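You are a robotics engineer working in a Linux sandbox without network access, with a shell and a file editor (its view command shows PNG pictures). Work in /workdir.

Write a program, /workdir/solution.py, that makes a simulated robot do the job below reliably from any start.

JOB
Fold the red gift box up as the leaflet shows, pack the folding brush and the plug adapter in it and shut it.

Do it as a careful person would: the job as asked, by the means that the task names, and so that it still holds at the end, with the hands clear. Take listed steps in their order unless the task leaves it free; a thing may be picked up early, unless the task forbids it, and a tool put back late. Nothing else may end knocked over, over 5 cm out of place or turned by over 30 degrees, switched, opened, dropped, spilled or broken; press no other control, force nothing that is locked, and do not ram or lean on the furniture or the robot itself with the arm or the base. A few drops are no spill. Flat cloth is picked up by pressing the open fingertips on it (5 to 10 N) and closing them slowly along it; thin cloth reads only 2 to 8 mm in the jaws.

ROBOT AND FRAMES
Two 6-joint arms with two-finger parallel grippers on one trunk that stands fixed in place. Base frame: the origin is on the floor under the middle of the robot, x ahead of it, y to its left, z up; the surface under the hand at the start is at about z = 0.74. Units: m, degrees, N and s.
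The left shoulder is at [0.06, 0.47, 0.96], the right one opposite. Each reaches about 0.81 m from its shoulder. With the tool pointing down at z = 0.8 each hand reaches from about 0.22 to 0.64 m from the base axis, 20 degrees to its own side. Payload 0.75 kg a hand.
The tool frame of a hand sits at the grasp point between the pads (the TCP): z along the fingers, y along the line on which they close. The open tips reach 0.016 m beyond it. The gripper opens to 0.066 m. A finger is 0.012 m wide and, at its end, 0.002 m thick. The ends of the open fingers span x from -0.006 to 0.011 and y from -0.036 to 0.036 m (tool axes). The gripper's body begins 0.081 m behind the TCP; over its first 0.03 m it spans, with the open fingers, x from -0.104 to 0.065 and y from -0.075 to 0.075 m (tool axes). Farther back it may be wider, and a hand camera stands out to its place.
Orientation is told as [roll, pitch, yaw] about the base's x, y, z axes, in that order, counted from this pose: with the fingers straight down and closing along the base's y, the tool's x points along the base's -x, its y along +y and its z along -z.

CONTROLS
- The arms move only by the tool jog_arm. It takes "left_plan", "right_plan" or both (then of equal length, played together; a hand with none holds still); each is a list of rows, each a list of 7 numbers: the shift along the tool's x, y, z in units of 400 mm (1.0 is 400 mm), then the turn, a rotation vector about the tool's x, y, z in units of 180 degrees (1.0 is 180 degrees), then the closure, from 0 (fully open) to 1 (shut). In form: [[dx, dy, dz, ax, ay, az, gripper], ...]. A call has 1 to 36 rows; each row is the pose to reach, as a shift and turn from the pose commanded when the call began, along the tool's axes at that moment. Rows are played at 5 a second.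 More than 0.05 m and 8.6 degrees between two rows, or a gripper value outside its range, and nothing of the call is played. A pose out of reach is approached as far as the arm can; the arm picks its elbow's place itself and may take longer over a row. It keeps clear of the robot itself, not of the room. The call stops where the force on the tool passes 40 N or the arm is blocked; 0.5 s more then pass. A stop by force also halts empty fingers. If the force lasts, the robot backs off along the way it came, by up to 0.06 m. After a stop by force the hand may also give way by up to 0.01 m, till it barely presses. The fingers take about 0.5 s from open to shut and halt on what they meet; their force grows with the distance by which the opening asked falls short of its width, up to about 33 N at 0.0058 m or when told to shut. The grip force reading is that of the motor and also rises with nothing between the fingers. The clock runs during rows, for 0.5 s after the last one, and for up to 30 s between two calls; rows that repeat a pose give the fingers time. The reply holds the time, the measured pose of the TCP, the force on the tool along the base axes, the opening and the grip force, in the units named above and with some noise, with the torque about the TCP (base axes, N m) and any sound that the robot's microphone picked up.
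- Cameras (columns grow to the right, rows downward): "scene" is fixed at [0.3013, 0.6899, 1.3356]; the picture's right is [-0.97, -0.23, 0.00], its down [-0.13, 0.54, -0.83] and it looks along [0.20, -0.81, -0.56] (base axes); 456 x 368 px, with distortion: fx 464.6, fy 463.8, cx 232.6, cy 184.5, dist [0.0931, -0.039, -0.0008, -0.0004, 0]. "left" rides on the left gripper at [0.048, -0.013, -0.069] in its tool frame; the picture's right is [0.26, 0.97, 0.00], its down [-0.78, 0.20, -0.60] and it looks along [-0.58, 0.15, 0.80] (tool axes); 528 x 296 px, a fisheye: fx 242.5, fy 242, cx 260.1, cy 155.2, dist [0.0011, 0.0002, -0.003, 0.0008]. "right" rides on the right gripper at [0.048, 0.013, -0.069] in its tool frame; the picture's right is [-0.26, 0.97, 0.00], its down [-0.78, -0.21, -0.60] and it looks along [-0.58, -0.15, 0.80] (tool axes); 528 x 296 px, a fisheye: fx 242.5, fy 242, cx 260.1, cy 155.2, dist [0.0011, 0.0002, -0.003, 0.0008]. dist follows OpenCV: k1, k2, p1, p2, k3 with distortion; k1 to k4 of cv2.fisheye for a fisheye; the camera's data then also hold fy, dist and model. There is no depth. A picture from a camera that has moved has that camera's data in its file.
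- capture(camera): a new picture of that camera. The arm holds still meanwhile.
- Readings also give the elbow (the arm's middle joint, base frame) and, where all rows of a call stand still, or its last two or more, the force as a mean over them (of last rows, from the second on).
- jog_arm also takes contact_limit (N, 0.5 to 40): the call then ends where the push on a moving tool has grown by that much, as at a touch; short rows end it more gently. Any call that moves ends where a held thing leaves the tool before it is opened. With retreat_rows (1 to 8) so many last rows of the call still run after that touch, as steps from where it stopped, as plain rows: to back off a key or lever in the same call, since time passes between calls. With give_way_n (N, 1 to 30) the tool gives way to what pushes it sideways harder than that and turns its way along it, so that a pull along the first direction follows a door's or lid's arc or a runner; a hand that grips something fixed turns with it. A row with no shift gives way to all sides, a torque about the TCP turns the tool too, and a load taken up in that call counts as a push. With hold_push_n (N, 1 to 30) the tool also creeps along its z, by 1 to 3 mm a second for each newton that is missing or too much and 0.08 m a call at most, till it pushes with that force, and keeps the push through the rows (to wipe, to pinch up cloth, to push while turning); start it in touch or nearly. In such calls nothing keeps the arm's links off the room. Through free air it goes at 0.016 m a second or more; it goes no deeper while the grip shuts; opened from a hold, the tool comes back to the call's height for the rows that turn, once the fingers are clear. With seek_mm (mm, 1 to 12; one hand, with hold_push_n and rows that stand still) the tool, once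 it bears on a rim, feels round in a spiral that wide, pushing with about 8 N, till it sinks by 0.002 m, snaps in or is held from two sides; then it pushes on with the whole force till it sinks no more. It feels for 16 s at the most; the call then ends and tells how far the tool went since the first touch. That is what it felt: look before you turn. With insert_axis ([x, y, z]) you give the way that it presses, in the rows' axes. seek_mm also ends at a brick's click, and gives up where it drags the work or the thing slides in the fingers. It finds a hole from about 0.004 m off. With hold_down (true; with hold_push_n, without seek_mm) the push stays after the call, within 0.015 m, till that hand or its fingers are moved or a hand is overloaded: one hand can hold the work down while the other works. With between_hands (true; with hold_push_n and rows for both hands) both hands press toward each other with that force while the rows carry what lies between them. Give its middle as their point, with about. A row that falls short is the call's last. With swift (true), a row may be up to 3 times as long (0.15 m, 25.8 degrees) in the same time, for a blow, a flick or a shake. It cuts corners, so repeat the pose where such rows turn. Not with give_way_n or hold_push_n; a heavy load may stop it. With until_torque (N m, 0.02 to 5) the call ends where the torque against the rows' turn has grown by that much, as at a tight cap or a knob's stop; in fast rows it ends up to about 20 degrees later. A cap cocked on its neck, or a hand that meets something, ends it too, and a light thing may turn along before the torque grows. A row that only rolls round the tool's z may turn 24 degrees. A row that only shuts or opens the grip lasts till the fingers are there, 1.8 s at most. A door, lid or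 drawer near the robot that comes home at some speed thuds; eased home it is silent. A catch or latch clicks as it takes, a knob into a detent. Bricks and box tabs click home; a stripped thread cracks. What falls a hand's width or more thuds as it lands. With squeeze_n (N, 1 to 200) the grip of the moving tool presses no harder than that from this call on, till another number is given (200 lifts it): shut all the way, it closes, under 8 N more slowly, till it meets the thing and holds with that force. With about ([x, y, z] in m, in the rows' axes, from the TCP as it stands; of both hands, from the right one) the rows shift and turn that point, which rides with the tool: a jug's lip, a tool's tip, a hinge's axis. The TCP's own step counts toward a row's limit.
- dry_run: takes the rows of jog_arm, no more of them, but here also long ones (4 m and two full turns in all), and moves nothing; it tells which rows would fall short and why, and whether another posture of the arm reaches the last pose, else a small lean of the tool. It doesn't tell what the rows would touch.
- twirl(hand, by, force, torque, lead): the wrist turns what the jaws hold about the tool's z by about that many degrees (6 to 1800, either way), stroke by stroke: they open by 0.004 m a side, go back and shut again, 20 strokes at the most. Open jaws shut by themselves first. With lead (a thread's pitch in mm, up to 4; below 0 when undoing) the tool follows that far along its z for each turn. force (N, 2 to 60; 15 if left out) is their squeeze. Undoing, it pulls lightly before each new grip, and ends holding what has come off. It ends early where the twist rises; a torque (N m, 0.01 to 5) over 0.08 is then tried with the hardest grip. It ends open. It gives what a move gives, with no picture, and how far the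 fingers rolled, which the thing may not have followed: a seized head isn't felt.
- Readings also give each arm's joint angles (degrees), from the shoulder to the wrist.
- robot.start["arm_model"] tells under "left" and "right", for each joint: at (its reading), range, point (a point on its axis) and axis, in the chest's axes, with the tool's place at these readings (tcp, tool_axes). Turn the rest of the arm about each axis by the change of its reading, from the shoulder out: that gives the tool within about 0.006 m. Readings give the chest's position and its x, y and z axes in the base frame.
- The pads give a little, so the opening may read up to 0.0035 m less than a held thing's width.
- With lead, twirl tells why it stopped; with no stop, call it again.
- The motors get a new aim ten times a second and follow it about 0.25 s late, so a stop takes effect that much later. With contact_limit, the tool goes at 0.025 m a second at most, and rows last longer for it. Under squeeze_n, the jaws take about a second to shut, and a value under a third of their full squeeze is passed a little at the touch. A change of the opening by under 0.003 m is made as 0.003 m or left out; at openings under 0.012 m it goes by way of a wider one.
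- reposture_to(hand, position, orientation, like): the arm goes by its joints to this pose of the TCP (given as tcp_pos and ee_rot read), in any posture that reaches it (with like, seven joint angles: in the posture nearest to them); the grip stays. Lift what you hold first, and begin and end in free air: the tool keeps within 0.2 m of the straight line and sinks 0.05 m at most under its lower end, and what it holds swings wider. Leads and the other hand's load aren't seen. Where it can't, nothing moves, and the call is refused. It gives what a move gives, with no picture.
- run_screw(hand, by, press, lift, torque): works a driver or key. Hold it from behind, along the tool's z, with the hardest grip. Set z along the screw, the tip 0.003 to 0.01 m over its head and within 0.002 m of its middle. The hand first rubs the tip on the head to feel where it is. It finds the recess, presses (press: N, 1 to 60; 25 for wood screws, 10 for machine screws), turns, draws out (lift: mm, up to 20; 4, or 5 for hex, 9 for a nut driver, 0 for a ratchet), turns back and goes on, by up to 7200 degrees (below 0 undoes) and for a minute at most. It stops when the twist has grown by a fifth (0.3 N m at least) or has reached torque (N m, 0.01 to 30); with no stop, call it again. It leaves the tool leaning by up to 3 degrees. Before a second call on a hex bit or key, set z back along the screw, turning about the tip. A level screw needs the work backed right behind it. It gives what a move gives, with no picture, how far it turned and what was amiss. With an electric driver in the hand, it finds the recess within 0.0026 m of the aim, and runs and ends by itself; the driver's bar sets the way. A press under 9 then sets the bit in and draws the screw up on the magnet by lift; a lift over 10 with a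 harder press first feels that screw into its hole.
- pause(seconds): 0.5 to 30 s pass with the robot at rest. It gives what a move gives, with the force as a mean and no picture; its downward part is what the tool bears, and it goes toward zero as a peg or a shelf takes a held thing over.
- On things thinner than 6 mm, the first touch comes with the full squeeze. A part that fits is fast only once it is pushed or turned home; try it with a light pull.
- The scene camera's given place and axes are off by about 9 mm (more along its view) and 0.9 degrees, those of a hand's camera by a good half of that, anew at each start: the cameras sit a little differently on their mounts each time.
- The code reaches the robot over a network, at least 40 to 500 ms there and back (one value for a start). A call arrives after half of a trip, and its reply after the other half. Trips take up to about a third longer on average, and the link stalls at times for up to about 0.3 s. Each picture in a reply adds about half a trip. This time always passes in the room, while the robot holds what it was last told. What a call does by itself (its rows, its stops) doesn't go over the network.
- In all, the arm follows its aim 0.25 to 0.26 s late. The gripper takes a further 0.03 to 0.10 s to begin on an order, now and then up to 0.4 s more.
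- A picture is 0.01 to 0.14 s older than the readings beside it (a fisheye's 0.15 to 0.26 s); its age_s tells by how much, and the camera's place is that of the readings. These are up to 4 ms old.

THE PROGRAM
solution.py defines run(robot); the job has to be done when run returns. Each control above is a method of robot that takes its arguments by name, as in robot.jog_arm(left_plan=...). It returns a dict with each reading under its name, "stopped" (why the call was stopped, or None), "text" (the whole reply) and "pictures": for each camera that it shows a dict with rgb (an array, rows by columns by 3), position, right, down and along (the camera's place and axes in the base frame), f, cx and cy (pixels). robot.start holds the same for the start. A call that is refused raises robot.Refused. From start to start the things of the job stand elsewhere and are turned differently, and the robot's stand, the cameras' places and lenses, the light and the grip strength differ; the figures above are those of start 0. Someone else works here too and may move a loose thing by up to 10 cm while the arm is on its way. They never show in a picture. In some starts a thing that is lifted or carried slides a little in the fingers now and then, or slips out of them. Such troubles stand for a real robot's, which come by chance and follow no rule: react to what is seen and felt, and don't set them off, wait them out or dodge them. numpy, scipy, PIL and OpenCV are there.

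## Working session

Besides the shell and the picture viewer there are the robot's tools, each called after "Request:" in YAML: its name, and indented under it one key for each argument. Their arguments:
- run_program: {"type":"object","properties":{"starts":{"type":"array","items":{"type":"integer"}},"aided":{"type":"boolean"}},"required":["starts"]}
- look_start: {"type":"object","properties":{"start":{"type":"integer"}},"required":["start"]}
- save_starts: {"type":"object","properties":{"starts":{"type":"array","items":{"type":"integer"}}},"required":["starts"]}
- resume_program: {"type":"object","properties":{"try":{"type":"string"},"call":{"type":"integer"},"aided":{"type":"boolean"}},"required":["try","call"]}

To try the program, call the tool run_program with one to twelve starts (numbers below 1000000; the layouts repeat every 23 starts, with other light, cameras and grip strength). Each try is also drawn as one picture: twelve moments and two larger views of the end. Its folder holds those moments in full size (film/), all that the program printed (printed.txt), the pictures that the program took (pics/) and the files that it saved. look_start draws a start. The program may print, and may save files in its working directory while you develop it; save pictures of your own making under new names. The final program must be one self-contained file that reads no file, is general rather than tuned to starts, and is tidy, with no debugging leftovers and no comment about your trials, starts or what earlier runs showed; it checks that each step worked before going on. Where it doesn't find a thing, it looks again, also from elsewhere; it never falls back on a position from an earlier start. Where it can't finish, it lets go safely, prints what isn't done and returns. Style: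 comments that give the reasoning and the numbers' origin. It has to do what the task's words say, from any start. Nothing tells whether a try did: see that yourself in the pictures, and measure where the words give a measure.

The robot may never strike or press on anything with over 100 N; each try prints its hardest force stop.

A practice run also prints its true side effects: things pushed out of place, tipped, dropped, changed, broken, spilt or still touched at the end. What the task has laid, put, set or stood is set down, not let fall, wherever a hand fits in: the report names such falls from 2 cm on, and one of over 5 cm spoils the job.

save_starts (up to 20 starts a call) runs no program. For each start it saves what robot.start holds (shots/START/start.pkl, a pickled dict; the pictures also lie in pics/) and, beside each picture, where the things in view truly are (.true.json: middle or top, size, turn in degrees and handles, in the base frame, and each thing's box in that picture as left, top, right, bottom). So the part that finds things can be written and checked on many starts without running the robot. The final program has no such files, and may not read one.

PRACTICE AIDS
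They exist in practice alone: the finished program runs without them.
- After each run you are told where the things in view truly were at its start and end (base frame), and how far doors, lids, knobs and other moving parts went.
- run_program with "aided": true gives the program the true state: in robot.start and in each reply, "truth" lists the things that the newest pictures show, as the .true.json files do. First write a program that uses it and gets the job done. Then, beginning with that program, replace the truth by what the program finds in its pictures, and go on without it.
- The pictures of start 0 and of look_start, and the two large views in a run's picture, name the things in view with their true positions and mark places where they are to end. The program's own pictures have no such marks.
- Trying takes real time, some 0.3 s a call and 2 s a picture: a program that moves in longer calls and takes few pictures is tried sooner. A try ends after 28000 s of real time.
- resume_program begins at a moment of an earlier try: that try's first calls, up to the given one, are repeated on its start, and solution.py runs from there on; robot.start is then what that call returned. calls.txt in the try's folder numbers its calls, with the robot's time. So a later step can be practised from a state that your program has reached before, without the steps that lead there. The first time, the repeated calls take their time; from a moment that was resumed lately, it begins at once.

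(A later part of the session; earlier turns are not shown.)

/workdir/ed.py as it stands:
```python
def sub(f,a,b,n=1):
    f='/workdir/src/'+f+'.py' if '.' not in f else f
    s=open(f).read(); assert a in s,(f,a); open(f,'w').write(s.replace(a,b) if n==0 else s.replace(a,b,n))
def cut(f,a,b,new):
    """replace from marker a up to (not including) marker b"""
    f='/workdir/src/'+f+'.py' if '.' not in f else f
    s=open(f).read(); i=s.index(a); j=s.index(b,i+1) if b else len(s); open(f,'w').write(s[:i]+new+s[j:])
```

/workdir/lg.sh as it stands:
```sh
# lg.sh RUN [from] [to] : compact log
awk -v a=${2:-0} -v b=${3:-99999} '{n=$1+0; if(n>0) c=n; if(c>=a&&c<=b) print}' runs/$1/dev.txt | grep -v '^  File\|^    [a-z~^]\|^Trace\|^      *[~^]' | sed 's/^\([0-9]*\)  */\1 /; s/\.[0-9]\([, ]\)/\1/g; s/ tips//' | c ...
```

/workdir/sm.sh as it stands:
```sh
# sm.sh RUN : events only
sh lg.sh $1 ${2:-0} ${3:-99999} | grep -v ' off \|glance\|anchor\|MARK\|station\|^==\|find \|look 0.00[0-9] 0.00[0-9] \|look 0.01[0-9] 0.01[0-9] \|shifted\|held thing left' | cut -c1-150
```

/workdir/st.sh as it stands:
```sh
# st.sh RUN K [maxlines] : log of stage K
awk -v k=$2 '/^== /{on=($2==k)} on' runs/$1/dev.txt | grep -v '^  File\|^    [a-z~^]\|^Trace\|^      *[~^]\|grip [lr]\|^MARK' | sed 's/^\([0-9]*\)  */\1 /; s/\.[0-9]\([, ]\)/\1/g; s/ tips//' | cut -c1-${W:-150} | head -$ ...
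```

Request:
run_program:
  starts: [4,7,9,11,5,6]
  aided: true

```text
start 4: the program ran to its end; ended at 1521 s after 861 calls; force stops 0; side effects: none; picture: runs/089_start4/film.png
truly, at the start (base frame, m): red gift box middle [0.329, -0.018, 0.741], turned 37.0 degrees; folding brush middle [0.501, 0.196, 0.75], turned -130.0 degrees; red gift box inside top [0.328, -0.016, 0.743], turned 37.0 degrees; plug adapter middle [0.566, -0.065, 0.751], turned 23.0 degrees; red gift box left front ear middle [0.289, -0.164, 0.741], turned to -0.0 degrees (shut 90.0, open 0.0); red gift box front wall middle [0.386, -0.094, 0.741], turned to -0.0 degrees (shut 90.0, open 0.0); red gift box wall top middle [0.406, -0.119, 0.741], turned to -0.0 degrees (shut 90.0, open 0.0); red gift box right back ear middle [0.368, 0.129, 0.741], turned to 0.0 degrees (shut 90.0, open 0.0); red gift box right lid wing middle [0.301, 0.198, 0.741], turned to 0.0 degrees (shut 90.0, open 0.0); red gift box inner wall middle [0.425, -0.144, 0.741], turned to -0.0 degrees (shut 90.0, open 0.0); red gift box left side middle [0.233, -0.09, 0.741], turned to 0.0 degrees (shut 90.0, open 0.0); red gift box back wall middle [0.271, 0.058, 0.741], turned to -0.0 degrees (shut 90.0, open 0.0); red gift box lid middle [0.217, 0.13, 0.741], turned to -0.0 degrees (shut 90.0, open 0.0); red gift box right side middle [0.424, 0.055, 0.741], turned to -0.0 degrees (shut 90.0, open 0.0); red gift box lid flap middle [0.165, 0.198, 0.741], turned to -0.0 degrees (shut 90.0, open 0.0); red gift box right front ear middle [0.48, -0.019, 0.741], turned to -0.0 degrees (shut 90.0, open 0.0)
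truly, at the end (base frame, m): red gift box left lid wing middle [0.381, -0.052, 0.775], turned to 88.2 degrees (shut 90.0, open 0.0); red gift box right lid wing middle [0.409, 0.121, 0.775], turned to 88.2 degrees (shut 90.0, open 0.0); red gift box left back ear middle [0.327, -0.018, 0.77], turned to 89.5 degrees (shut 90.0, open 0.0); red gift box left side middle [0.385, -0.057, 0.77], turned to 89.7 degrees (shut 90.0, open 0.0); red gift box lid middle [0.393, 0.035, 0.796], turned to 94.4 degrees (shut 90.0, open 0.0); red gift box back wall middle [0.333, 0.044, 0.77], turned to 87.9 degrees (shut 90.0, open 0.0); red gift box right side middle [0.414, 0.124, 0.77], turned to 89.7 degrees (shut 90.0, open 0.0); red gift box wall top middle [0.463, 0.024, 0.799], turned to 80.7 degrees (shut 90.0, open 0.0); red gift box inner wall middle [0.459, 0.024, 0.772], turned to 98.5 degrees (shut 90.0, open 0.0); red gift box front wall middle [0.466, 0.023, 0.77], turned to 89.6 degrees (shut 90.0, open 0.0); short finger middle [0.515, 0.295, 0.76], turned -90.0 degrees; long finger middle [0.515, 0.345, 0.766], turned -90.0 degrees; long finger middle [0.565, 0.295, 0.766], turned -90.0 degrees; short finger middle [0.565, 0.345, 0.76], turned -90.0 degrees; long finger middle [0.615, 0.295, 0.766], turned -90.0 degrees; short finger middle [0.615, 0.345, 0.76], turned -90.0 degrees
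truly, parts that move: red gift box left front ear turns from 90 (shut) to 0 (open) degrees: -0 at the start, -31.1 to 149.3 on the way, 89.6 at the end; red gift box front wall turns from 90 (shut) to 0 (open) degrees: -0 at the start, -1.3 to 90.5 on the way, 89.6 at the end; red gift box wall top turns from 90 (shut) to 0 (open) degrees: -0 at the start, -0.1 to 98.5 on the way, 80.7 at the end; red gift box right back ear turns from 90 (shut) to 0 (open) degrees: 0 at the start, -35.3 to 147.9 on the way, 89.5 at the end; red gift box right lid wing turns from 90 (shut) to 0 (open) degrees: 0 at the start, 0 to 135.2 on the way, 88.2 at the end; red gift box inner wall turns from 90 (shut) to 0 (open) degrees: -0 at the start, -0 to 109.2 on the way, 98.5 at the end; red gift box left side turns from 90 (shut) to 0 (open) degrees: 0 at the start, -0.2 to 149.4 on the way, 89.7 at the end; red gift box back wall turns from 90 (shut) to 0 (open) degrees: -0 at the start, -2.2 to 90.4 on the way, 87.9 at the end

start 7: the program ran to its end; ended at 1609 s after 816 calls; force stops 0; side effects: none; picture: runs/089_start7/film.png
truly, at the start (base frame, m): red gift box middle [0.305, -0.032, 0.741], turned -29.0 degrees; folding brush middle [0.476, -0.124, 0.75], turned 62.0 degrees; red gift box inside top [0.306, -0.031, 0.743], turned -29.0 degrees; plug adapter middle [0.576, -0.071, 0.751], turned 127.0 degrees; red gift box back wall middle [0.351, 0.051, 0.741], turned to -0.0 degrees (shut 90.0, open 0.0); red gift box lid middle [0.395, 0.13, 0.742], turned to 0.0 degrees (shut 90.0, open 0.0); red gift box left lid wing middle [0.301, 0.185, 0.742], turned to 0.0 degrees (shut 90.0, open 0.0); red gift box left back ear middle [0.245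, 0.107, 0.742], turned to 0.0 degrees (shut 90.0, open 0.0); red gift box lid flap middle [0.436, 0.205, 0.741], turned to -0.0 degrees (shut 90.0, open 0.0); red gift box right lid wing middle [0.491, 0.081, 0.742], turned to 0.0 degrees (shut 90.0, open 0.0); red gift box left side middle [0.2, 0.026, 0.741], turned to -0.0 degrees (shut 90.0, open 0.0); short finger middle [0.465, 0.245, 0.76], turned -90.0 degrees; red gift box right back ear middle [0.455, -0.009, 0.742], turned to 0.0 degrees (shut 90.0, open 0.0); long finger middle [0.515, 0.245, 0.766], turned -90.0 degrees; long finger middle [0.465, 0.295, 0.766], turned -90.0 degrees; red gift box right side middle [0.41, -0.09, 0.741], turned to -0.0 degrees (shut 90.0, open 0.0)
truly, at the end (base frame, m): red gift box right back ear middle [0.332, 0.126, 0.77], turned to 89.5 degrees (shut 90.0, open 0.0); red gift box left lid wing middle [0.366, -0.031, 0.775], turned to 88.2 degrees (shut 90.0, open 0.0); red gift box right lid wing middle [0.394, 0.142, 0.775], turned to 88.2 degrees (shut 90.0, open 0.0); red gift box left side middle [0.371, -0.036, 0.77], turned to 89.6 degrees (shut 90.0, open 0.0); red gift box left back ear middle [0.312, 0.003, 0.77], turned to 89.5 degrees (shut 90.0, open 0.0); red gift box lid middle [0.378, 0.056, 0.796], turned to 94.1 degrees (shut 90.0, open 0.0); red gift box right side middle [0.399, 0.145, 0.77], turned to 90.0 degrees (shut 90.0, open 0.0); red gift box back wall middle [0.318, 0.065, 0.77], turned to 87.9 degrees (shut 90.0, open 0.0); red gift box wall top middle [0.447, 0.045, 0.799], turned to 82.2 degrees (shut 90.0, open 0.0); red gift box inner wall middle [0.444, 0.046, 0.771], turned to 97.0 degrees (shut 90.0, open 0.0); short finger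 middle [0.465, 0.245, 0.76], turned -90.0 degrees; red gift box front wall middle [0.451, 0.044, 0.77], turned to 89.6 degrees (shut 90.0, open 0.0); long finger middle [0.465, 0.295, 0.766], turned -90.0 degrees; long finger middle [0.515, 0.245, 0.766], turned -90.0 degrees; short finger middle [0.515, 0.295, 0.76], turned -90.0 degrees; long finger middle [0.565, 0.245, 0.766], turned -90.0 degrees
truly, parts that move: red gift box back wall turns from 90 (shut) to 0 (open) degrees: -0 at the start, -2.2 to 90.4 on the way, 87.9 at the end; red gift box lid turns from 90 (shut) to 0 (open) degrees: 0 at the start, -3.1 to 94.1 on the way, 94.1 at the end; red gift box left lid wing turns from 90 (shut) to 0 (open) degrees: 0 at the start, 0 to 123.2 on the way, 88.2 at the end; red gift box left back ear turns from 90 (shut) to 0 (open) degrees: 0 at the start, -29.6 to 149.7 on the way, 89.5 at the end; red gift box lid flap turns from 90 (shut) to 0 (open) degrees: -0 at the start, -4.9 to 107.3 on the way, 85.7 at the end; red gift box right lid wing turns from 90 (shut) to 0 (open) degrees: 0 at the start, 0 to 126.6 on the way, 88.2 at the end; red gift box left side turns from 90 (shut) to 0 (open) degrees: -0 at the start, -0 to 149 on the way, 89.6 at the end; red gift box right back ear turns from 90 (shut) to 0 (open) degrees: 0 at the start, -34 to 149.4 on the way, 89.5 at the end

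start 9: the program ran to its end; ended at 1511 s after 899 calls; force stops 0; side effects: none; picture: runs/089_start9/film.png
truly, at the start (base frame, m): red gift box middle [0.32, -0.137, 0.741], turned -17.0 degrees; folding brush middle [0.612, 0.048, 0.75], turned 28.0 degrees; red gift box inside top [0.321, -0.135, 0.743], turned -17.0 degrees; plug adapter middle [0.554, -0.162, 0.751], turned 149.0 degrees; red gift box right front ear middle [0.408, -0.261, 0.741], turned to -0.0 degrees (shut 90.0, open 0.0); red gift box lid middle [0.375, 0.04, 0.741], turned to -0.0 degrees (shut 90.0, open 0.0); red gift box right side middle [0.435, -0.172, 0.741], turned to -0.0 degrees (shut 90.0, open 0.0); red gift box back wall middle [0.348, -0.046, 0.741], turned to -0.0 degrees (shut 90.0, open 0.0); red gift box left lid wing middle [0.272, 0.075, 0.741], turned to 0.0 degrees (shut 90.0, open 0.0); red gift box lid flap middle [0.4, 0.122, 0.741], turned to -0.0 degrees (shut 90.0, open 0.0); red gift box front wall middle [0.292, -0.228, 0.741], turned to -0.0 degrees (shut 90.0, open 0.0); red gift box left back ear middle [0.233, -0.013, 0.741], turned to 0.0 degrees (shut 90.0, open 0.0); red gift box right lid wing middle [0.479, 0.011, 0.741], turned to 0.0 degrees (shut 90.0, open 0.0); red gift box wall top middle [0.283, -0.259, 0.741], turned to -0.0 degrees (shut 90.0, open 0.0); red gift box inner wall middle [0.274, -0.289, 0.741], turned to -0.0 degrees (shut 90.0, open 0.0); red gift box right back ear middle [0.462, -0.084, 0.741], turned to 0.0 degrees (shut 90.0, open 0.0)
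truly, at the end (base frame, m): red gift box left lid wing middle [0.388, -0.035, 0.775], turned to 88.2 degrees (shut 90.0, open 0.0); red gift box right lid wing middle [0.418, 0.137, 0.775], turned to 88.2 degrees (shut 90.0, open 0.0); red gift box left back ear middle [0.335, 0.0, 0.77], turned to 89.5 degrees (shut 90.0, open 0.0); red gift box left side middle [0.392, -0.04, 0.77], turned to 90.0 degrees (shut 90.0, open 0.0); red gift box lid middle [0.401, 0.051, 0.796], turned to 94.5 degrees (shut 90.0, open 0.0); red gift box back wall middle [0.341, 0.062, 0.77], turned to 87.9 degrees (shut 90.0, open 0.0); red gift box right side middle [0.424, 0.14, 0.77], turned to 89.7 degrees (shut 90.0, open 0.0); red gift box wall top middle [0.471, 0.039, 0.799], turned to 81.5 degrees (shut 90.0, open 0.0); short finger middle [0.465, 0.245, 0.76], turned -90.0 degrees; red gift box lid flap middle [0.462, 0.041, 0.769], turned to 85.3 degrees (shut 90.0, open 0.0); red gift box inner wall middle [0.467, 0.04, 0.771], turned to 97.8 degrees (shut 90.0, open 0.0); red gift box front wall middle [0.474, 0.039, 0.77], turned to 89.6 degrees (shut 90.0, open 0.0); long finger middle [0.465, 0.295, 0.766], turned -90.0 degrees; long finger middle [0.515, 0.245, 0.766], turned -90.0 degrees; short finger middle [0.515, 0.295, 0.76], turned -90.0 degrees; long finger middle [0.565, 0.245, 0.766], turned -90.0 degrees
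truly, parts that move: red gift box right front ear turns from 90 (shut) to 0 (open) degrees: -0 at the start, -21.1 to 150.7 on the way, 89.6 at the end; red gift box lid turns from 90 (shut) to 0 (open) degrees: -0 at the start, -1.8 to 94.5 on the way, 94.5 at the end; red gift box right side turns from 90 (shut) to 0 (open) degrees: -0 at the start, -0 to 145.8 on the way, 89.7 at the end; red gift box back wall turns from 90 (shut) to 0 (open) degrees: -0 at the start, -2.1 to 90.4 on the way, 87.9 at the end; red gift box left lid wing turns from 90 (shut) to 0 (open) degrees: 0 at the start, 0 to 129.7 on the way, 88.2 at the end; red gift box lid flap turns from 90 (shut) to 0 (open) degrees: -0 at the start, -5.1 to 135.3 on the way, 85.3 at the end; red gift box front wall turns from 90 (shut) to 0 (open) degrees: -0 at the start, -0 to 90.6 on the way, 89.6 at the end; red gift box left back ear turns from 90 (shut) to 0 (open) degrees: 0 at the start, -37.7 to 149.8 on the way, 89.5 at the end

start 11: the program ran to its end; ended at 1391 s after 831 calls; force stops 0; side effects: none; picture: runs/089_start11/film.png
truly, at the start (base frame, m): red gift box middle [0.302, -0.042, 0.741], turned -10.0 degrees; folding brush middle [0.585, 0.053, 0.75], turned -45.0 degrees; red gift box inside top [0.302, -0.041, 0.743], turned -10.0 degrees; plug adapter middle [0.584, -0.211, 0.751], turned 41.0 degrees; lamp lens middle [0.437, 0.685, 0.753], turned -90.0 degrees; medium roller middle [0.509, 0.684, 0.771], turned -90.0 degrees; small roller middle [0.437, 0.809, 0.771], turned -90.0 degrees; heat dial middle [0.437, 0.746, 0.748], turned -50.0 degrees; small roller middle [0.509, 0.746, 0.771], turned -90.0 degrees; air baffle middle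 [0.47, 0.585, 0.752], turned -90.0 degrees; medium roller middle [0.509, 0.809, 0.771], turned -90.0 degrees; red gift box right front ear middle [0.405, -0.154, 0.741], turned to -0.0 degrees (shut 90.0, open 0.0); red gift box inner wall middle [0.276, -0.199, 0.741], turned to -0.0 degrees (shut 90.0, open 0.0); red gift box wall top middle [0.281, -0.168, 0.741], turned to -0.0 degrees (shut 90.0, open 0.0); red gift box front wall middle [0.286, -0.136, 0.741], turned to -0.0 degrees (shut 90.0, open 0.0); large roller middle [0.581, 0.684, 0.771], turned -90.0 degrees
truly, at the end (base frame, m): red gift box left lid wing middle [0.367, -0.033, 0.775], turned to 88.2 degrees (shut 90.0, open 0.0); red gift box left side middle [0.371, -0.038, 0.77], turned to 89.7 degrees (shut 90.0, open 0.0); red gift box left back ear middle [0.313, 0.002, 0.77], turned to 89.5 degrees (shut 90.0, open 0.0); red gift box right lid wing middle [0.395, 0.14, 0.775], turned to 88.2 degrees (shut 90.0, open 0.0); red gift box lid middle [0.379, 0.054, 0.796], turned to 94.5 degrees (shut 90.0, open 0.0); red gift box back wall middle [0.319, 0.064, 0.77], turned to 87.9 degrees (shut 90.0, open 0.0); red gift box right side middle [0.401, 0.143, 0.77], turned to 89.7 degrees (shut 90.0, open 0.0); red gift box wall top middle [0.448, 0.043, 0.799], turned to 82.0 degrees (shut 90.0, open 0.0); red gift box inner wall middle [0.445, 0.043, 0.771], turned to 97.2 degrees (shut 90.0, open 0.0); red gift box front wall middle [0.452, 0.042, 0.77], turned to 89.6 degrees (shut 90.0, open 0.0); short finger middle [0.465, 0.245, 0.76], turned -90.0 degrees; long finger middle [0.465, 0.295, 0.766], turned -90.0 degrees; long finger middle [0.515, 0.245, 0.766], turned -90.0 degrees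; short finger middle [0.515, 0.295, 0.76], turned -90.0 degrees; long finger middle [0.565, 0.245, 0.766], turned -90.0 degrees; short finger middle [0.565, 0.295, 0.76], turned -90.0 degrees
truly, parts that move: red gift box right front ear turns from 90 (shut) to 0 (open) degrees: -0 at the start, -19.8 to 150.6 on the way, 89.6 at the end; red gift box inner wall turns from 90 (shut) to 0 (open) degrees: -0 at the start, -0 to 110.1 on the way, 97.2 at the end; red gift box wall top turns from 90 (shut) to 0 (open) degrees: -0 at the start, -0.1 to 98.4 on the way, 82 at the end; red gift box front wall turns from 90 (shut) to 0 (open) degrees: -0 at the start, -0.2 to 90.5 on the way, 89.6 at the end; red gift box left lid wing turns from 90 (shut) to 0 (open) degrees: 0 at the start, 0 to 121.7 on the way, 88.2 at the end; red gift box lid turns from 90 (shut) to 0 (open) degrees: -0 at the start, -1 to 94.5 on the way, 94.5 at the end; red gift box lid flap turns from 90 (shut) to 0 (open) degrees: -0 at the start, -4.3 to 114.7 on the way, 85.4 at the end; red gift box left back ear turns from 90 (shut) to 0 (open) degrees: 0 at the start, -37.5 to 148.5 on the way, 89.5 at the end

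start 5: the program ran to its end; ended at 1509 s after 830 calls; force stops 0; side effects: none; picture: runs/089_start5/film.png
truly, at the start (base frame, m): red gift box middle [0.402, 0.045, 0.741], turned 35.0 degrees; folding brush middle [0.682, 0.152, 0.75], turned -130.0 degrees; red gift box inside top [0.401, 0.046, 0.743], turned 35.0 degrees; plug adapter middle [0.596, -0.167, 0.751], turned -72.0 degrees; red gift box right lid wing middle [0.381, 0.261, 0.741], turned to 0.0 degrees (shut 90.0, open 0.0); red gift box lid middle [0.294, 0.196, 0.741], turned to -0.0 degrees (shut 90.0, open 0.0); red gift box right back ear middle [0.446, 0.19, 0.741], turned to 0.0 degrees (shut 90.0, open 0.0); red gift box back wall middle [0.346, 0.123, 0.741], turned to -0.0 degrees (shut 90.0, open 0.0); short finger middle [0.515, 0.245, 0.76], turned -90.0 degrees; red gift box lid flap middle [0.245, 0.266, 0.741], turned to -0.0 degrees (shut 90.0, open 0.0); long finger middle [0.515, 0.295, 0.766], turned -90.0 degrees; red gift box left front ear middle [0.357, -0.1, 0.741], turned to -0.0 degrees (shut 90.0, open 0.0); red gift box right side middle [0.5, 0.115, 0.741], turned to -0.0 degrees (shut 90.0, open 0.0); long finger middle [0.565, 0.245, 0.766], turned -90.0 degrees; red gift box left lid wing middle [0.205, 0.136, 0.741], turned to 0.0 degrees (shut 90.0, open 0.0); red gift box left side middle [0.304, -0.025, 0.741], turned to -0.0 degrees (shut 90.0, open 0.0)
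truly, at the end (base frame, m): red gift box right back ear middle [0.336, 0.123, 0.77], turned to 89.5 degrees (shut 90.0, open 0.0); red gift box left lid wing middle [0.369, -0.034, 0.775], turned to 88.2 degrees (shut 90.0, open 0.0); red gift box right lid wing middle [0.398, 0.139, 0.775], turned to 88.2 degrees (shut 90.0, open 0.0); red gift box left side middle [0.373, -0.039, 0.77], turned to 89.7 degrees (shut 90.0, open 0.0); red gift box left back ear middle [0.315, 0.0, 0.77], turned to 89.5 degrees (shut 90.0, open 0.0); red gift box lid middle [0.381, 0.052, 0.796], turned to 94.3 degrees (shut 90.0, open 0.0); red gift box back wall middle [0.322, 0.062, 0.77], turned to 88.1 degrees (shut 90.0, open 0.0); red gift box right side middle [0.403, 0.142, 0.77], turned to 89.7 degrees (shut 90.0, open 0.0); red gift box wall top middle [0.451, 0.041, 0.799], turned to 81.9 degrees (shut 90.0, open 0.0); red gift box inner wall middle [0.447, 0.042, 0.771], turned to 97.3 degrees (shut 90.0, open 0.0); red gift box front wall middle [0.454, 0.04, 0.77], turned to 89.6 degrees (shut 90.0, open 0.0); short finger middle [0.515, 0.245, 0.76], turned -90.0 degrees; long finger middle [0.515, 0.295, 0.766], turned -90.0 degrees; long finger middle [0.565, 0.245, 0.766], turned -90.0 degrees; short finger middle [0.565, 0.295, 0.76], turned -90.0 degrees; long finger middle [0.615, 0.245, 0.766], turned -90.0 degrees
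truly, parts that move: red gift box right lid wing turns from 90 (shut) to 0 (open) degrees: 0 at the start, 0 to 134.5 on the way, 88.2 at the end; red gift box lid turns from 90 (shut) to 0 (open) degrees: -0 at the start, -1.9 to 94.3 on the way, 94.3 at the end; red gift box right back ear turns from 90 (shut) to 0 (open) degrees: 0 at the start, -35.9 to 148.4 on the way, 89.5 at the end; red gift box back wall turns from 90 (shut) to 0 (open) degrees: -0 at the start, -1.1 to 90.4 on the way, 88.1 at the end; red gift box lid flap turns from 90 (shut) to 0 (open) degrees: -0 at the start, -5 to 133.5 on the way, 85.6 at the end; red gift box left front ear turns from 90 (shut) to 0 (open) degrees: -0 at the start, -32.2 to 149.5 on the way, 89.6 at the end; red gift box right side turns from 90 (shut) to 0 (open) degrees: -0 at the start, -0.3 to 150.7 on the way, 89.7 at the end; red gift box left lid wing turns from 90 (shut) to 0 (open) degrees: 0 at the start, 0 to 123.3 on the way, 88.2 at the end

start 6: the program ran to its end; ended at 1456 s after 797 calls; force stops 0; side effects: none; picture: runs/089_start6/film.png
truly, at the start (base frame, m): red gift box middle [0.349, -0.023, 0.741], turned -34.0 degrees; folding brush middle [0.651, 0.102, 0.75], turned 150.0 degrees; red gift box inside top [0.35, -0.021, 0.743], turned -34.0 degrees; plug adapter middle [0.617, -0.127, 0.751], turned -10.0 degrees; red gift box left lid wing middle [0.366, 0.194, 0.741], turned to 0.0 degrees (shut 90.0, open 0.0); red gift box lid middle [0.453, 0.131, 0.741], turned to -0.0 degrees (shut 90.0, open 0.0); red gift box back wall middle [0.403, 0.056, 0.741], turned to -0.0 degrees (shut 90.0, open 0.0); red gift box left back ear middle [0.302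, 0.122, 0.741], turned to 0.0 degrees (shut 90.0, open 0.0); red gift box right front ear middle [0.396, -0.167, 0.741], turned to -0.0 degrees (shut 90.0, open 0.0); red gift box lid flap middle [0.501, 0.201, 0.741], turned to -0.0 degrees (shut 90.0, open 0.0); red gift box right side middle [0.448, -0.09, 0.741], turned to -0.0 degrees (shut 90.0, open 0.0); red gift box right lid wing middle [0.544, 0.072, 0.741], turned to 0.0 degrees (shut 90.0, open 0.0); red gift box left side middle [0.25, 0.045, 0.741], turned to -0.0 degrees (shut 90.0, open 0.0); short finger middle [0.515, 0.295, 0.76], turned -90.0 degrees; red gift box right back ear middle [0.5, -0.014, 0.741], turned to 0.0 degrees (shut 90.0, open 0.0); long finger middle [0.565, 0.295, 0.766], turned -90.0 degrees
truly, at the end (base frame, m): red gift box right back ear middle [0.328, 0.123, 0.77], turned to 89.5 degrees (shut 90.0, open 0.0); red gift box left lid wing middle [0.363, -0.034, 0.775], turned to 88.2 degrees (shut 90.0, open 0.0); red gift box right lid wing middle [0.391, 0.139, 0.776], turned to 88.2 degrees (shut 90.0, open 0.0); red gift box left side middle [0.367, -0.039, 0.77], turned to 89.7 degrees (shut 90.0, open 0.0); red gift box left back ear middle [0.309, 0.0, 0.77], turned to 89.5 degrees (shut 90.0, open 0.0); red gift box lid middle [0.374, 0.053, 0.797], turned to 93.9 degrees (shut 90.0, open 0.0); red gift box right side middle [0.396, 0.142, 0.77], turned to 89.7 degrees (shut 90.0, open 0.0); red gift box back wall middle [0.314, 0.062, 0.77], turned to 87.9 degrees (shut 90.0, open 0.0); red gift box wall top middle [0.444, 0.042, 0.799], turned to 81.9 degrees (shut 90.0, open 0.0); red gift box inner wall middle [0.44, 0.042, 0.771], turned to 97.3 degrees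 (shut 90.0, open 0.0); red gift box front wall middle [0.447, 0.041, 0.77], turned to 89.6 degrees (shut 90.0, open 0.0); short finger middle [0.515, 0.295, 0.76], turned -90.0 degrees; long finger middle [0.515, 0.345, 0.766], turned -90.0 degrees; long finger middle [0.565, 0.295, 0.766], turned -90.0 degrees; short finger middle [0.565, 0.345, 0.76], turned -90.0 degrees; long finger middle [0.615, 0.295, 0.766], turned -90.0 degrees
truly, parts that move: red gift box left lid wing turns from 90 (shut) to 0 (open) degrees: 0 at the start, 0 to 122 on the way, 88.2 at the end; red gift box lid turns from 90 (shut) to 0 (open) degrees: -0 at the start, -1.5 to 93.9 on the way, 93.9 at the end; red gift box back wall turns from 90 (shut) to 0 (open) degrees: -0 at the start, -1.5 to 90.4 on the way, 87.9 at the end; red gift box left back ear turns from 90 (shut) to 0 (open) degrees: 0 at the start, -32.6 to 149.8 on the way, 89.5 at the end; red gift box right front ear turns from 90 (shut) to 0 (open) degrees: -0 at the start, -33.3 to 149 on the way, 89.6 at the end; red gift box lid flap turns from 90 (shut) to 0 (open) degrees: -0 at the start, -4.2 to 104.3 on the way, 86 at the end; red gift box right side turns from 90 (shut) to 0 (open) degrees: -0 at the start, -0 to 150.1 on the way, 89.7 at the end; red gift box right lid wing turns from 90 (shut) to 0 (open) degrees: 0 at the start, 0 to 126.9 on the way, 88.2 at the end
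```

```bash
cd /workdir && for s in 4 7 9 11 5 6; do echo "--- $s"; sh sm.sh 089_start$s; tail -2 runs/089_start$s/dev.txt | cut -c1-160; done
```

```text
--- 4
(322 -17 37.5)  | err -7 1 0  edge -0.252
 482 NOTE heard: click, click
861 look 0.001 0.001 (395 34 81.2) back=88 lid=95 flap=90 RS=93 RW=90 LW=90 | err -5 -0 0.3 flap+5
MARK s12 861 pics 158 wall 661 cpu 59 sim 1520
--- 7
(303 -36 -29.6)  | err -2 -4 -0  edge -0.308
Starting the step over: the folding brush is not where it was.
 476 NOTE heard: click, click
816 look 0.002 0.002 (385 49 80.5) back=89 lid=93 flap=90 RW=90 LW=90 | err 0 -6 -0.6 flap+4 RFE-4
MARK s12 816 pics 144 wall 672 cpu 54 sim 1608
--- 9
(317 -137 -17.4)  | err -3 -0 -0  edge -0.304
 447 NOTE heard: click, click
Starting the step over: the left arm has no free way.
Starting the step over: the left arm has no free way.
Starting the step over: the left arm has no free way.
Starting the step over: the left arm has no free way.
899 look 0.002 0.002 (407 49 79.7) back=87 lid=95 flap=90 RS=94 RW=90 LS=93 LW=90 | err -1 -1 -0.3 RS+4
MARK s12 899 pics 164 wall 654 cpu 59 sim 1511
--- 11
(303 -42 -9.7)  | err 1 0 0  edge -0.300
 453 NOTE heard: click, click
Starting the step over: the folding brush is not where it was.
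Starting the step over: the folding brush is not where it was.
831 look 0.001 0.001 (387 52 80.7) back=88 lid=93 flap=90 RW=90 LW=90 | err 2 -1 0.0 flap+5
MARK s12 831 pics 154 wall 594 cpu 70 sim 1391
--- 5
(403 46 35.3)  | err 1 1 0  edge -0.300
 448 NOTE heard: click, click
830 look 0.000 0.000 (390 52 80.4) back=89 lid=94 flap=90 RS=93 RW=90 LW=90 | err 2 0 -0.2 flap+4
MARK s12 830 pics 148 wall 649 cpu 50 sim 1508
--- 6
(353 -22 -34.4)  | err 4 1 -0  edge -0.252
 445 NOTE heard: click, click
797 look 0.000 0.000 (386 52 80.9) back=89 lid=92 flap=90 RS=94 RW=90 LW=90 | err 5 0 -0.1 RS+4 flap+4 RFE-6
MARK s12 797 pics 140 wall 635 cpu 51 sim 1456
```

View /workdir/runs/089_start5/film.png

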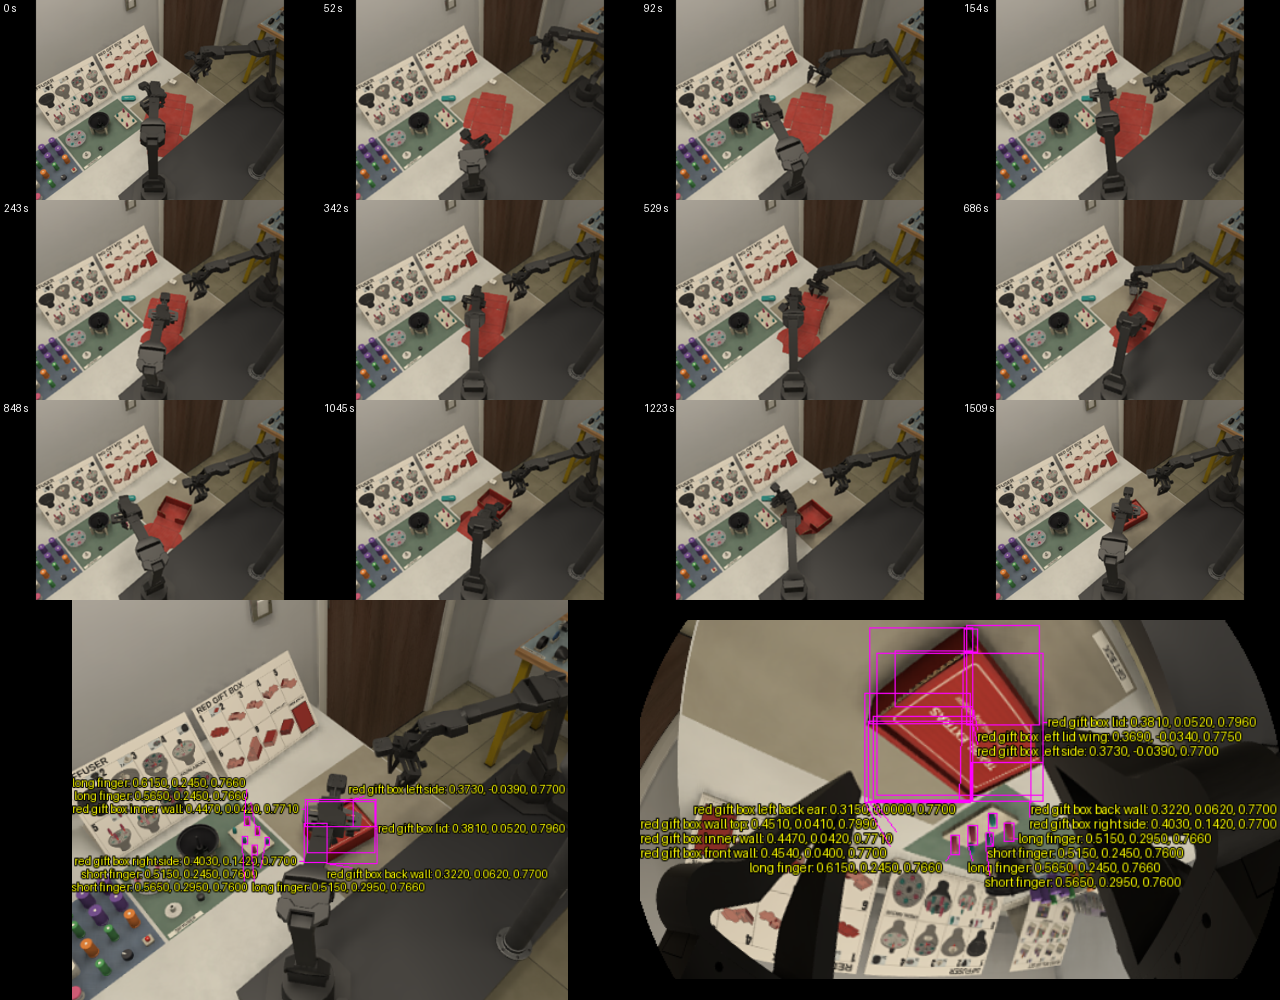

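```bash
cd /workdir && cat src/shut.py; W=140 sh st.sh 089_start5 10; W=140 sh st.sh 089_start5 11
```

```text
# ---------------------------------------------------------------- shutting

def two_tips(one, other, ahead, spin):
    """The hand with its fingertips at two places, pointing as near to `ahead` as they allow."""
    y = unit(one - other) * spin
    z = unit(ahead - y * (ahead @ y))
    return pose(np.transpose([np.cross(y, z), y, z]), (one + other) / 2) @ FINGERTIP


def on_flap(box, x, reach, off=0):
    """A place on the flap's outer face, `reach` mm from its crease."""
    return box.point("flap", x, PANELS["flap"].distance + reach, -off)


def on_lid(box, x, reach, off=0):
    return box.point("lid", x, PANELS["lid"].distance + reach, -off)


def over_corner(box, spin, back, lid, gap=18):
    """The nearly shut fingers astride the outer corner between lid and flap."""
    slope, flap = back + lid - 90, box["flap"] + 5
    roll = np.clip(slope + flap / 2, 40, 80)
    reach = min(20 + max(0, flap - 60) / 6, gap * np.sin(np.radians(roll - slope)) / np.sin(np.radians(flap)))
    tip = on_flap(box.but(back=back, lid=lid, flap=flap), 0, reach)
    return straddle(pose(p=tip) @ turn(2, 90), roll - 90, gap, spin)


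def crease_lid(bench, _):
    """Bend the lid's crease a little, so that it and not the back wall gives when the lid is shut.

    One hand clamps the front wall. The other leads the lid's end round, which keeps the box from tipping.
    With a bend much over 35 degrees the back wall would lag behind, and the wings would come down on the ears.
    """
    box = bench.box
    keys = [(box["back"] - 10, 0), (65, 0), (88, 0), (90, 18), (90, 30 + 4 * bench.failures), (45, 14)]

    def path(spin, keys):
        return np.array([over_corner(box, spin, *key) for key in keys])

    # Leaning out by 42 degrees, the clamp stays clear of the flap.
    clamps = [straddle(move(0, -63, 50) @ turn(2, -90), -42, 24, spin, -12) for spin in SPINS]
    arm, spin, hold = bench.station([Way(spin, path(spin, keys), 18) for spin in SPINS],
                                    [Way(None, np.array([T @ move(0, 0, -35), T]), 26) for T in clamps])
    holder = bench.other(arm)
    bench.approach(holder, hold.poses[0], 36)
    bench.work(holder, hold.poses[1])
    if bench.grip(holder, holder.goal, 8, push=1) < 5:
        raise Trouble("the front wall was missed")
    bench.approach(arm, path(spin, keys)[0], 18)
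    bench.expect(back=45, lid=17)
    bench.work(arm, *path(spin, steps(keys[:4], 6)))
    bench.work(arm, *path(spin, steps(keys[3:5], 6)), hold=SET)
    bench.work(arm, *path(spin, steps(keys[4:], 10)))
    bench.leave(arm)
    bench.park(arm)
    bench.release(holder, 44)
    bench.leave(holder)


def at_wing(box, side, back, lid, out, up=0, gap=64):
    """One fingertip on the flap's back, `up` mm off it; the other on a wing's back, `out` mm off upright."""
    box = box.but(back=back, lid=lid)
    upper, across = on_flap(box, side * 47.5, 8, up), (86 + out - 47.5) / 1000
    toward = unit((on_lid(box, 0, 88, -37.5) - upper) * (0, 1, 1))
    lower = upper + side * across * X + toward * np.sqrt((gap / 1000) ** 2 - across ** 2)
    return two_tips(upper, lower, np.array([-0.97 * side, 0.26, -0.8]), -side)


def at_back(box, lid, up=0, gap=60):
    """One fingertip keeps the lid from rising past that angle; the other backs the box against the tucking."""
    upper = on_lid(box.but(back=90, lid=lid), -35, 53)
    behind = 0.0665 - upper[1]
    lower = upper + (0, behind, -np.sqrt((gap / 1000) ** 2 - behind ** 2))
    ahead = 0.94 * np.cross(unit(lower - upper), X) + 0.34 * X
    return move(0, up / 2, up) @ two_tips(upper, lower, ahead, -1) @ move(0, 0, -1.5)


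def at_flap(box, lid, flap, over, reach, off=0, gap=62):
    """One fingertip on the flap's back and the other `over` mm above the lid."""
    box = box.but(back=90, lid=lid, flap=flap)
    lower, frame = on_flap(box, 20, reach, off), box.frames()["lid"]
    rise = np.clip((apply(inv(frame), lower)[2] * 1000 + over) / gap, -1, 1)
    upper = lower - gap / 1000 * (rise * frame[:3, 2] + np.sqrt(1 - rise ** 2) * frame[:3, 1])
    ahead = 0.88 * np.cross(unit(upper - lower), X) - 0.47 * X
    return move(0, 0, 2.8) @ two_tips(upper, lower, ahead, 1)


# Back wall, lid and the wings' play: the wings are pressed in before they reach the sides,
# and let go once they are between them.
WINGS_IN = [(60, 27, 22), (70, 35, 22), (70, 35, 0), (78, 45, 0), (86, 54, 0), (89, 60, 0), (90, 63, 5), (90, 63, 22)]
# Lid, flap, the upper finger's height and the lower one's place: the flap is bent well
# under, so that its edge passes behind the front wall as the lid comes down.
FLAP_IN = [(60, 70, 15, 33), (60, 95, 5, 33), (60, 117, 2, 33), (63, 117, 0, 33), (66, 114, 0, 33), (71, 106, 0, 28)]


def tuck_lid(bench, _):
    """Both hands bring the lid over with its wings pressed in; then one holds it and one tucks the flap."""
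    box = bench.box
    wings_in = box["back"] > 72 and box["lid"] > 42
    keys = WINGS_IN[-1:] if wings_in else [(box["back"] - 10, box["lid"], 22), (box["back"], box["lid"], 22), *WINGS_IN]
    flap_keys = [(60, min(box["flap"], 60), 25, 33), *FLAP_IN]

    def cup(side, keys, up=0):
        return np.array([at_wing(box, side, *key, up) for key in keys])

    tucking = [at_flap(box, *flap_keys[0], off=5), *(at_flap(box, *key) for key in flap_keys)]
    backing = [at_back(box, 62, 30), at_back(box, 62), at_back(box, 86)]
    tucker = bench.station([Way(None, np.array([*cup(1, keys), *cup(1, keys[-1:], 25), *tucking]), 64, slice(0))],
                           [Way(None, np.array([*cup(-1, keys), *cup(-1, keys[-1:], 25), *backing]), 64)])[0]
    backer = bench.other(tucker)
    if not wings_in:
        bench.approach(tucker, cup(1, keys)[0], 64)
        bench.approach(backer, cup(-1, keys)[0], 64)
        bench.expect(back=90, lid=63, **dict.fromkeys(WINGS, 90))
        for k in range(len(keys) - 1):
            bench.together([(arm, arm.ik(bench.box.pose @ cup(side, steps(keys[k:k + 2], 7))), None, 0.0)
                            for side, arm in ((1, tucker), (-1, backer))], hold=1)
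        bench.work(backer, *cup(-1, keys[-1:], 25))
    bench.approach(backer, backing[0], 60)
    bench.expect(back=90, lid=63)
    bench.work(backer, backing[1], step=0.005, hold=1)
    if not wings_in:
        bench.work(tucker, *cup(1, keys[-1:], 25))
    bench.approach(tucker, tucking[0], 62)
    bench.expect(lid=84, flap=92)
    inward = bench.box.pose[:3, 1]
    for start, end in zip(flap_keys, flap_keys[1:]):
        push = 2 * inward * (end[1] > 80) - 3 * Z * (end[2] < 1)
        bench.work(tucker, *(at_flap(box, *key) for key in steps([start, end], 5)), push=push, hold=1)
    # The flap's edge is only 10 mm down yet: the lid would spring up with the finger that leaves it.
    bench.work(backer, at_back(box, 73), step=0.003, push=2, hold=1)
    away = pose(p=0.01 * (Z - inward)) @ tucker.goal
    bench.go(tucker, away, move(0, 0, 25) @ away, step=0.005)
    bench.leave(tucker)
    bench.work(backer, *(at_back(box, lid) for lid in np.linspace(75, 86, 6)), push=3, hold=3)
    bench.leave(backer, bench.box.pose @ at_back(box, 86, 45))


def press_lid(bench, _):
    """Push the lid level with shut fingertips near its front edge."""
    box = bench.box

    def at(heading, lid):
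        return pressing(1000 * on_lid(box.but(lid=lid), 0, 108), heading, 20, 0, 0)

    start, level = box["lid"] - 12, 180.5 - box["back"]
    arm, heading, _ = bench.station([Way(heading, np.array([at(heading, start), at(heading, level)]), 0)
                                     for heading in range(0, 360, 30)])
    bench.approach(arm, at(heading, start), 0)
    bench.expect(lid=level, flap=90)
    bench.work(arm, *(at(heading, lid) for lid in np.linspace(start, level, 14)), push=3 + bench.failures, hold=SET)
    bench.leave(arm)
== 10 tuck the wings and the flap in
767 glance r 0.000 2 -0 -0 
768 r off -0,1,-0 -78,2,15 -100,2,14 F 1,1,2 gap 22 (364 38 -0.0) back=44 lid=13 flap=41 RW~74 LW=71
769 r off -0,0,-0 -88,1,14 -90,1,14 F -4,-8,2 gap 2 (366 39 0.0) back=44 lid=13 flap=41 RW~74 LW=71
770 r off 1,-0,-1 -89,-0,14 -91,-0,14 F -5,-7,1 gap 2 (385 49 79.9) back=43 lid=13 flap=41 RW~74 LW=71
771 r off 0,-0,-1 -80,-0,14 -104,-0,14 F 8,-4,-3 gap 23 (385 49 80.0) back=43 lid=13 flap=41 RW~74 LW=71
772 r off 0,-1,-0 -80,-1,72 -104,-1,72 F -0,-0,-3 gap 23 (385 49 80.0) back=43 lid=13 flap=41 RW~74 LW=71
776 look 0.001 0.001 (386 50 79.8) back=42 lid=15 flap=40 RW=74 LW=72 | err 1 1 -0 
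776 shifted (386 50 79.8) back=42 lid=15 flap=40 RW=74 LW=72 | err 1 1 -0 
776 station L None
780 glance l 0.000 1 -0 0 
784 l off -1,0,-1 109,152,143 47,172,151 F 3,4,0 gap 65 (385 49 79.9) back=49 lid=13 flap=41 RW=74 LW=71
784 r off 0,0,1 -45,172,152 -107,152,144 F 7,-1,0 gap 66 (385 49 79.9) back=49 lid=13 flap=41 RW=74 LW=71
785 l off -1,0,0 109,81,165 47,95,181 F 4,5,1 gap 65 (385 49 79.9) back=71 lid=17 flap=41 RW=74 LW=71
785 r off -0,-0,0 -45,94,181 -108,80,165 F -7,3,-1 gap 66 (385 49 79.9) back=71 lid=17 flap=41 RW=74 LW=71
786 l off -1,0,1 108,38,161 46,46,181 F 3,5,0 gap 65 (385 49 79.9) back=84 lid=20 flap=41 RW=74 LW=71
786 r off -0,-0,0 -45,46,180 -108,37,160 F -6,4,0 gap 66 (385 49 79.9) back=84 lid=20 flap=41 RW=74 LW=71
787 l off 2,-1,0 87,26,133 49,45,179 F 1,1,3 gap 62 (386 50 79.9) back=82 lid=23 flap=41 RW=98 LW=94
787 r off -1,-2,-1 -47,44,179 -87,24,130 F -1,-1,3 gap 66 (386 50 79.9) back=82 lid=23 flap=41 RW=98 LW=94
788 l off 1,-2,1 86,-2,115 49,1,164 F 3,7,1 gap 62 (386 50 79.6) back~82 lid=33 flap=41 RW=98 LW=93
788 r off -1,-1,-0 -47,1,164 -87,-3,112 F -5,4,2 gap 66 (386 50 79.6) back~82 lid=33 flap=41 RW=98 LW=93
789 l off 1,-1,0 86,-20,90 49,-31,138 F 3,7,2 gap 62 (389 50 79.0) back~82 lid=51 flap=41 RW=96 LW=95
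789 r off 0,2,0 -47,-30,138 -85,-19,89 F -6,5,2 gap 62 (389 50 79.0) back~82 lid=51 flap=41 RW=96 LW=95
790 l off 3,-2,1 87,-27,75 50,-46,122 F 2,7,2 gap 62 (389 50 79.3) back~82 lid=60 flap=41 RW=96 LW=94
790 r off -0,0,1 -48,-44,122 -86,-26,76 F -6,5,3 gap 62 (389 50 79.3) back~82 lid=60 flap=41 RW=96 LW=94
791 l off 1,-2,1 91,-31,73 49,-51,114 F 2,7,3 gap 61 (389 50 79.3) back~82 lid=63 flap=41 RW=88 LW=88
791 r off 0,-1,1 -48,-51,114 -90,-32,73 F -4,4,2 gap 62 (389 50 79.3) back~82 lid=63 flap=41 RW=88 LW=88
792 l off -0,-1,2 106,-40,97 48,-50,115 F 3,10,1 gap 61 (389 50 79.1) back~82 lid=63 flap=41 RW=88 LW=88
792 r off -0,-1,1 -48,-52,115 -107,-44,96 F -7,6,0 gap 62 (389 50 79.1) back~82 lid=63 flap=41 RW=88 LW=88
793 r off 0,1,-0 -48,-56,137 -106,-49,118 F -1,-1,-4 gap 61 (389 50 79.1) back~82 lid=63 flap=41 RW=88 LW=88
794 r off 0,0,-0 -48,-56,187 -106,-49,169 F 1,0,-3 gap 61 (389 50 79.1) back~82 lid=63 flap=41 RW=88 LW=88
795 r off 0,-0,-0 -54,111,113 -54,65,151 F 8,-0,-2 gap 59 (388 50 79.1) back=90 lid=63 flap=41 RW=88 LW=88
797 r off -0,1,-0 -37,82,77 -36,37,115 F -7,1,2 gap 59 (388 50 79.1) back=90 lid=63 flap=41 RW=88 LW=88
798 r off 1,1,0 -36,67,48 -35,22,86 F -7,2,3 gap 59 (388 50 79.0) back=90 lid=63 flap=41 RW=88 LW=88
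799 l off -1,-0,1 105,-47,120 47,-56,138 F -1,-2,-3 gap 61 (389 50 79.1) back=90 lid=62 flap=41 RW=88 LW=88
800 l off 0,-0,3 107,-47,171 48,-55,190 F 0,0,-3 gap 61 (389 50 79.2) back=90 lid=61 flap=41 RW=88 LW=88
801 l off 0,-0,-1 19,-12,187 20,-72,172 F -4,-11,0 gap 61 (389 51 79.2) back=90 lid=61 flap=41 RW=88 LW=88
803 l off -0,-1,0 18,-12,138 19,-72,123 F -0,-0,2 gap 61 (389 51 79.1) back=90 lid=61 flap=41 RW=88 LW=88
804 l off 1,-2,3 19,-8,125 19,-66,105 F -4,-11,-1 gap 61 (389 51 79.5) back=90 lid=61 flap=63 RW=88 LW=88
805 l off 2,-1,2 19,5,106 19,-55,95 F -3,-10,0 gap 62 (389 52 79.9) back=90 lid=61 flap=92 RW=88 LW=88
806 l off 2,-3,3 19,15,95 19,-47,92 F -1,-10,-1 gap 62 (388 53 80.7) back=90 lid=62 flap=108 RW=88 LW=88
807 l off 2,-0,-0 19,16,87 18,-45,84 F 4,3,6 gap 62 (388 53 80.7) back=89 lid=66 flap=112 RW=88 LW=88
808 l off 2,1,-2 19,14,84 18,-47,76 F 3,4,2 gap 62 (388 53 80.7) back=88 lid=70 flap=112 RW=88 LW=88
809 l off 1,4,-1 19,12,82 18,-49,72 F 5,6,4 gap 63 (388 51 80.5) back=89 lid=72 flap=110 RW=88 LW=88
810 r off 1,3,1 -35,69,45 -36,20,77 F -1,1,-1 gap 59 (388 51 80.6) back=90 lid=72 flap=110 RW=88 LW=88
811 l off 0,0,-0 18,-1,117 17,-63,108 F -1,-0,-4 gap 61 (388 51 80.8) back=90 lid=71 flap=100 RW=88 LW=88
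812 l off 0,0,-0 37,-7,152 36,-68,143 F -1,1,-3 gap 61 (388 51 80.8) back=90 lid=71 flap=100 RW=88 LW=88
813 r off 2,1,0 -34,68,37 -35,16,65 F -5,2,4 gap 59 (388 52 80.9) back=89 lid=88 flap=92 RW~88 LW=88
814 r off -1,-0,-2 -37,89,79 -37,37,107 F -0,-0,-4 gap 59 (388 51 80.8) back=89 lid=88 flap=92 RW=88 LW=88
820 look 0.000 0.000 (390 52 80.5) back=89 lid=88 flap=92 RW=90 LW=90 | err 2 0 -0 
== 11 press the lid flush
820 station L 150
823 glance l 0.002 -0 0 -0 
825 l off 0,2,-3 1,-40,58 1,-40,58 F 2,5,5 gap 0 (388 51 80.5) back=88 lid=94 flap=86 RW=88 LW=88
826 l off -1,-1,-1 12,-49,98 12,-49,98 F -1,-0,-4 gap 0 (388 51 80.5) back=88 lid=94 flap=86 RW=88 LW=88
830 look 0.000 0.000 (390 52 80.4) back=89 lid=94 flap=90 RS=93 RW=90 LW=90 | err 2 0 -0 flap+4
```

```bash
cd /workdir && python3 - <<'E'
from ed import *
sub('shut','push=3 + bench.failures, hold=SET)','push=1 + bench.failures, hold=SET)')
E
grep -n -B7 -A1 'Starting' runs/089_start9/dev.txt | grep -v ' off ' | cut -c1-170 | head -50; grep -n -B5 -A3 'Starting' runs/089_start11/dev.txt | grep -v ' off '| cut -c1-170;  grep -n -B5 -A3 'Starting' runs/089_start7/dev.txt | grep -v ' off '| cut -c1-170
```

```text
411-668 look 0.001 0.001 (311 -149 -19.5) back=41 lid=2 flap=42 RW=72 LW=73 | err -2 0 0.0 
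412-668  shifted (311 -149 -19.5) back=41 lid=2 flap=42 RW=72 LW=73 | err -2 0 0.0 
413-668 station R None
414:Starting the step over: the left arm has no free way.
415-674 look 0.002 0.002 (311 -149 -19.6) back=41 lid=2 flap=42 RW=72 LW=73 | err -2 0 0.0 
416-   find fold 0.73 [607.2  46.9]
417:Starting the step over: the left arm has no free way.
418-687 look 0.002 0.002 (311 -149 -19.5) back=41 lid=2 flap=42 RW=72 LW=73 | err -2 -0 0.1 RFE-4
419-   find fold 0.70 [607.2  46.9]
420:Starting the step over: the left arm has no free way.
421-700 look 0.001 0.001 (311 -149 -19.6) back=40 lid=3 flap=42 RW=71 LW=73 | err -2 -0 -0.1 RFE-4
422-   find fold 0.71 [607.5  48.1]
423:Starting the step over: the left arm has no free way.
424-713 look 0.001 0.001 (311 -149 -19.7) back=40 lid=3 flap=42 RW=71 LW=73 | err -2 -0 -0.1 RFE-4
393-   find fold 0.78 [559.4  92.8]
394-634 station L 
395-   find fold 0.88 [485.  104.2]
396:Starting the step over: the folding brush is not where it was.
398-643 look 0.006 0.006 (291 -53 -19.9) back=41 lid=2 flap=54 RW=73 LW=70 | err 2 -1 0.1 
399-   find fold 0.56 [456.4  91.3]
--
408-661 look 0.006 0.006 (295 -49 0.5) back=39 lid=3 flap=53 RW=72 LW=70 | err 2 -0 0.3 
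409-661  shifted (295 -49 0.5) back=39 lid=3 flap=53 RW=72 LW=70 | err 2 -0 0.3 
410-661 station L 
411-   find fold 0.77 [460.4  93.5]
412:Starting the step over: the folding brush is not where it was.
414-671 look 0.006 0.006 (294 -49 0.4) back=39 lid=4 flap=53 RW=73 LW=70 | err 1 -1 0.1 
415-   find fold 0.71 [459.8  94. ]
3-(303 -36 -29.6)  | err -2 -4 -0.6  edge -0.308
4-MARK s0 109 pics 35 wall 98 cpu 20 sim 185
5-== 0 raise the sides
6-   find fold 0.78 [ 469.4 -131.6]
7-   find fold 0.83 [ 503.6 -209.8]
8:Starting the step over: the folding brush is not where it was.
10-123 look 0.003 0.003 (303 -37 -29.5)  | err -2 -4 -0.7 
11-   find fold 0.70 [ 504. -208.]
```

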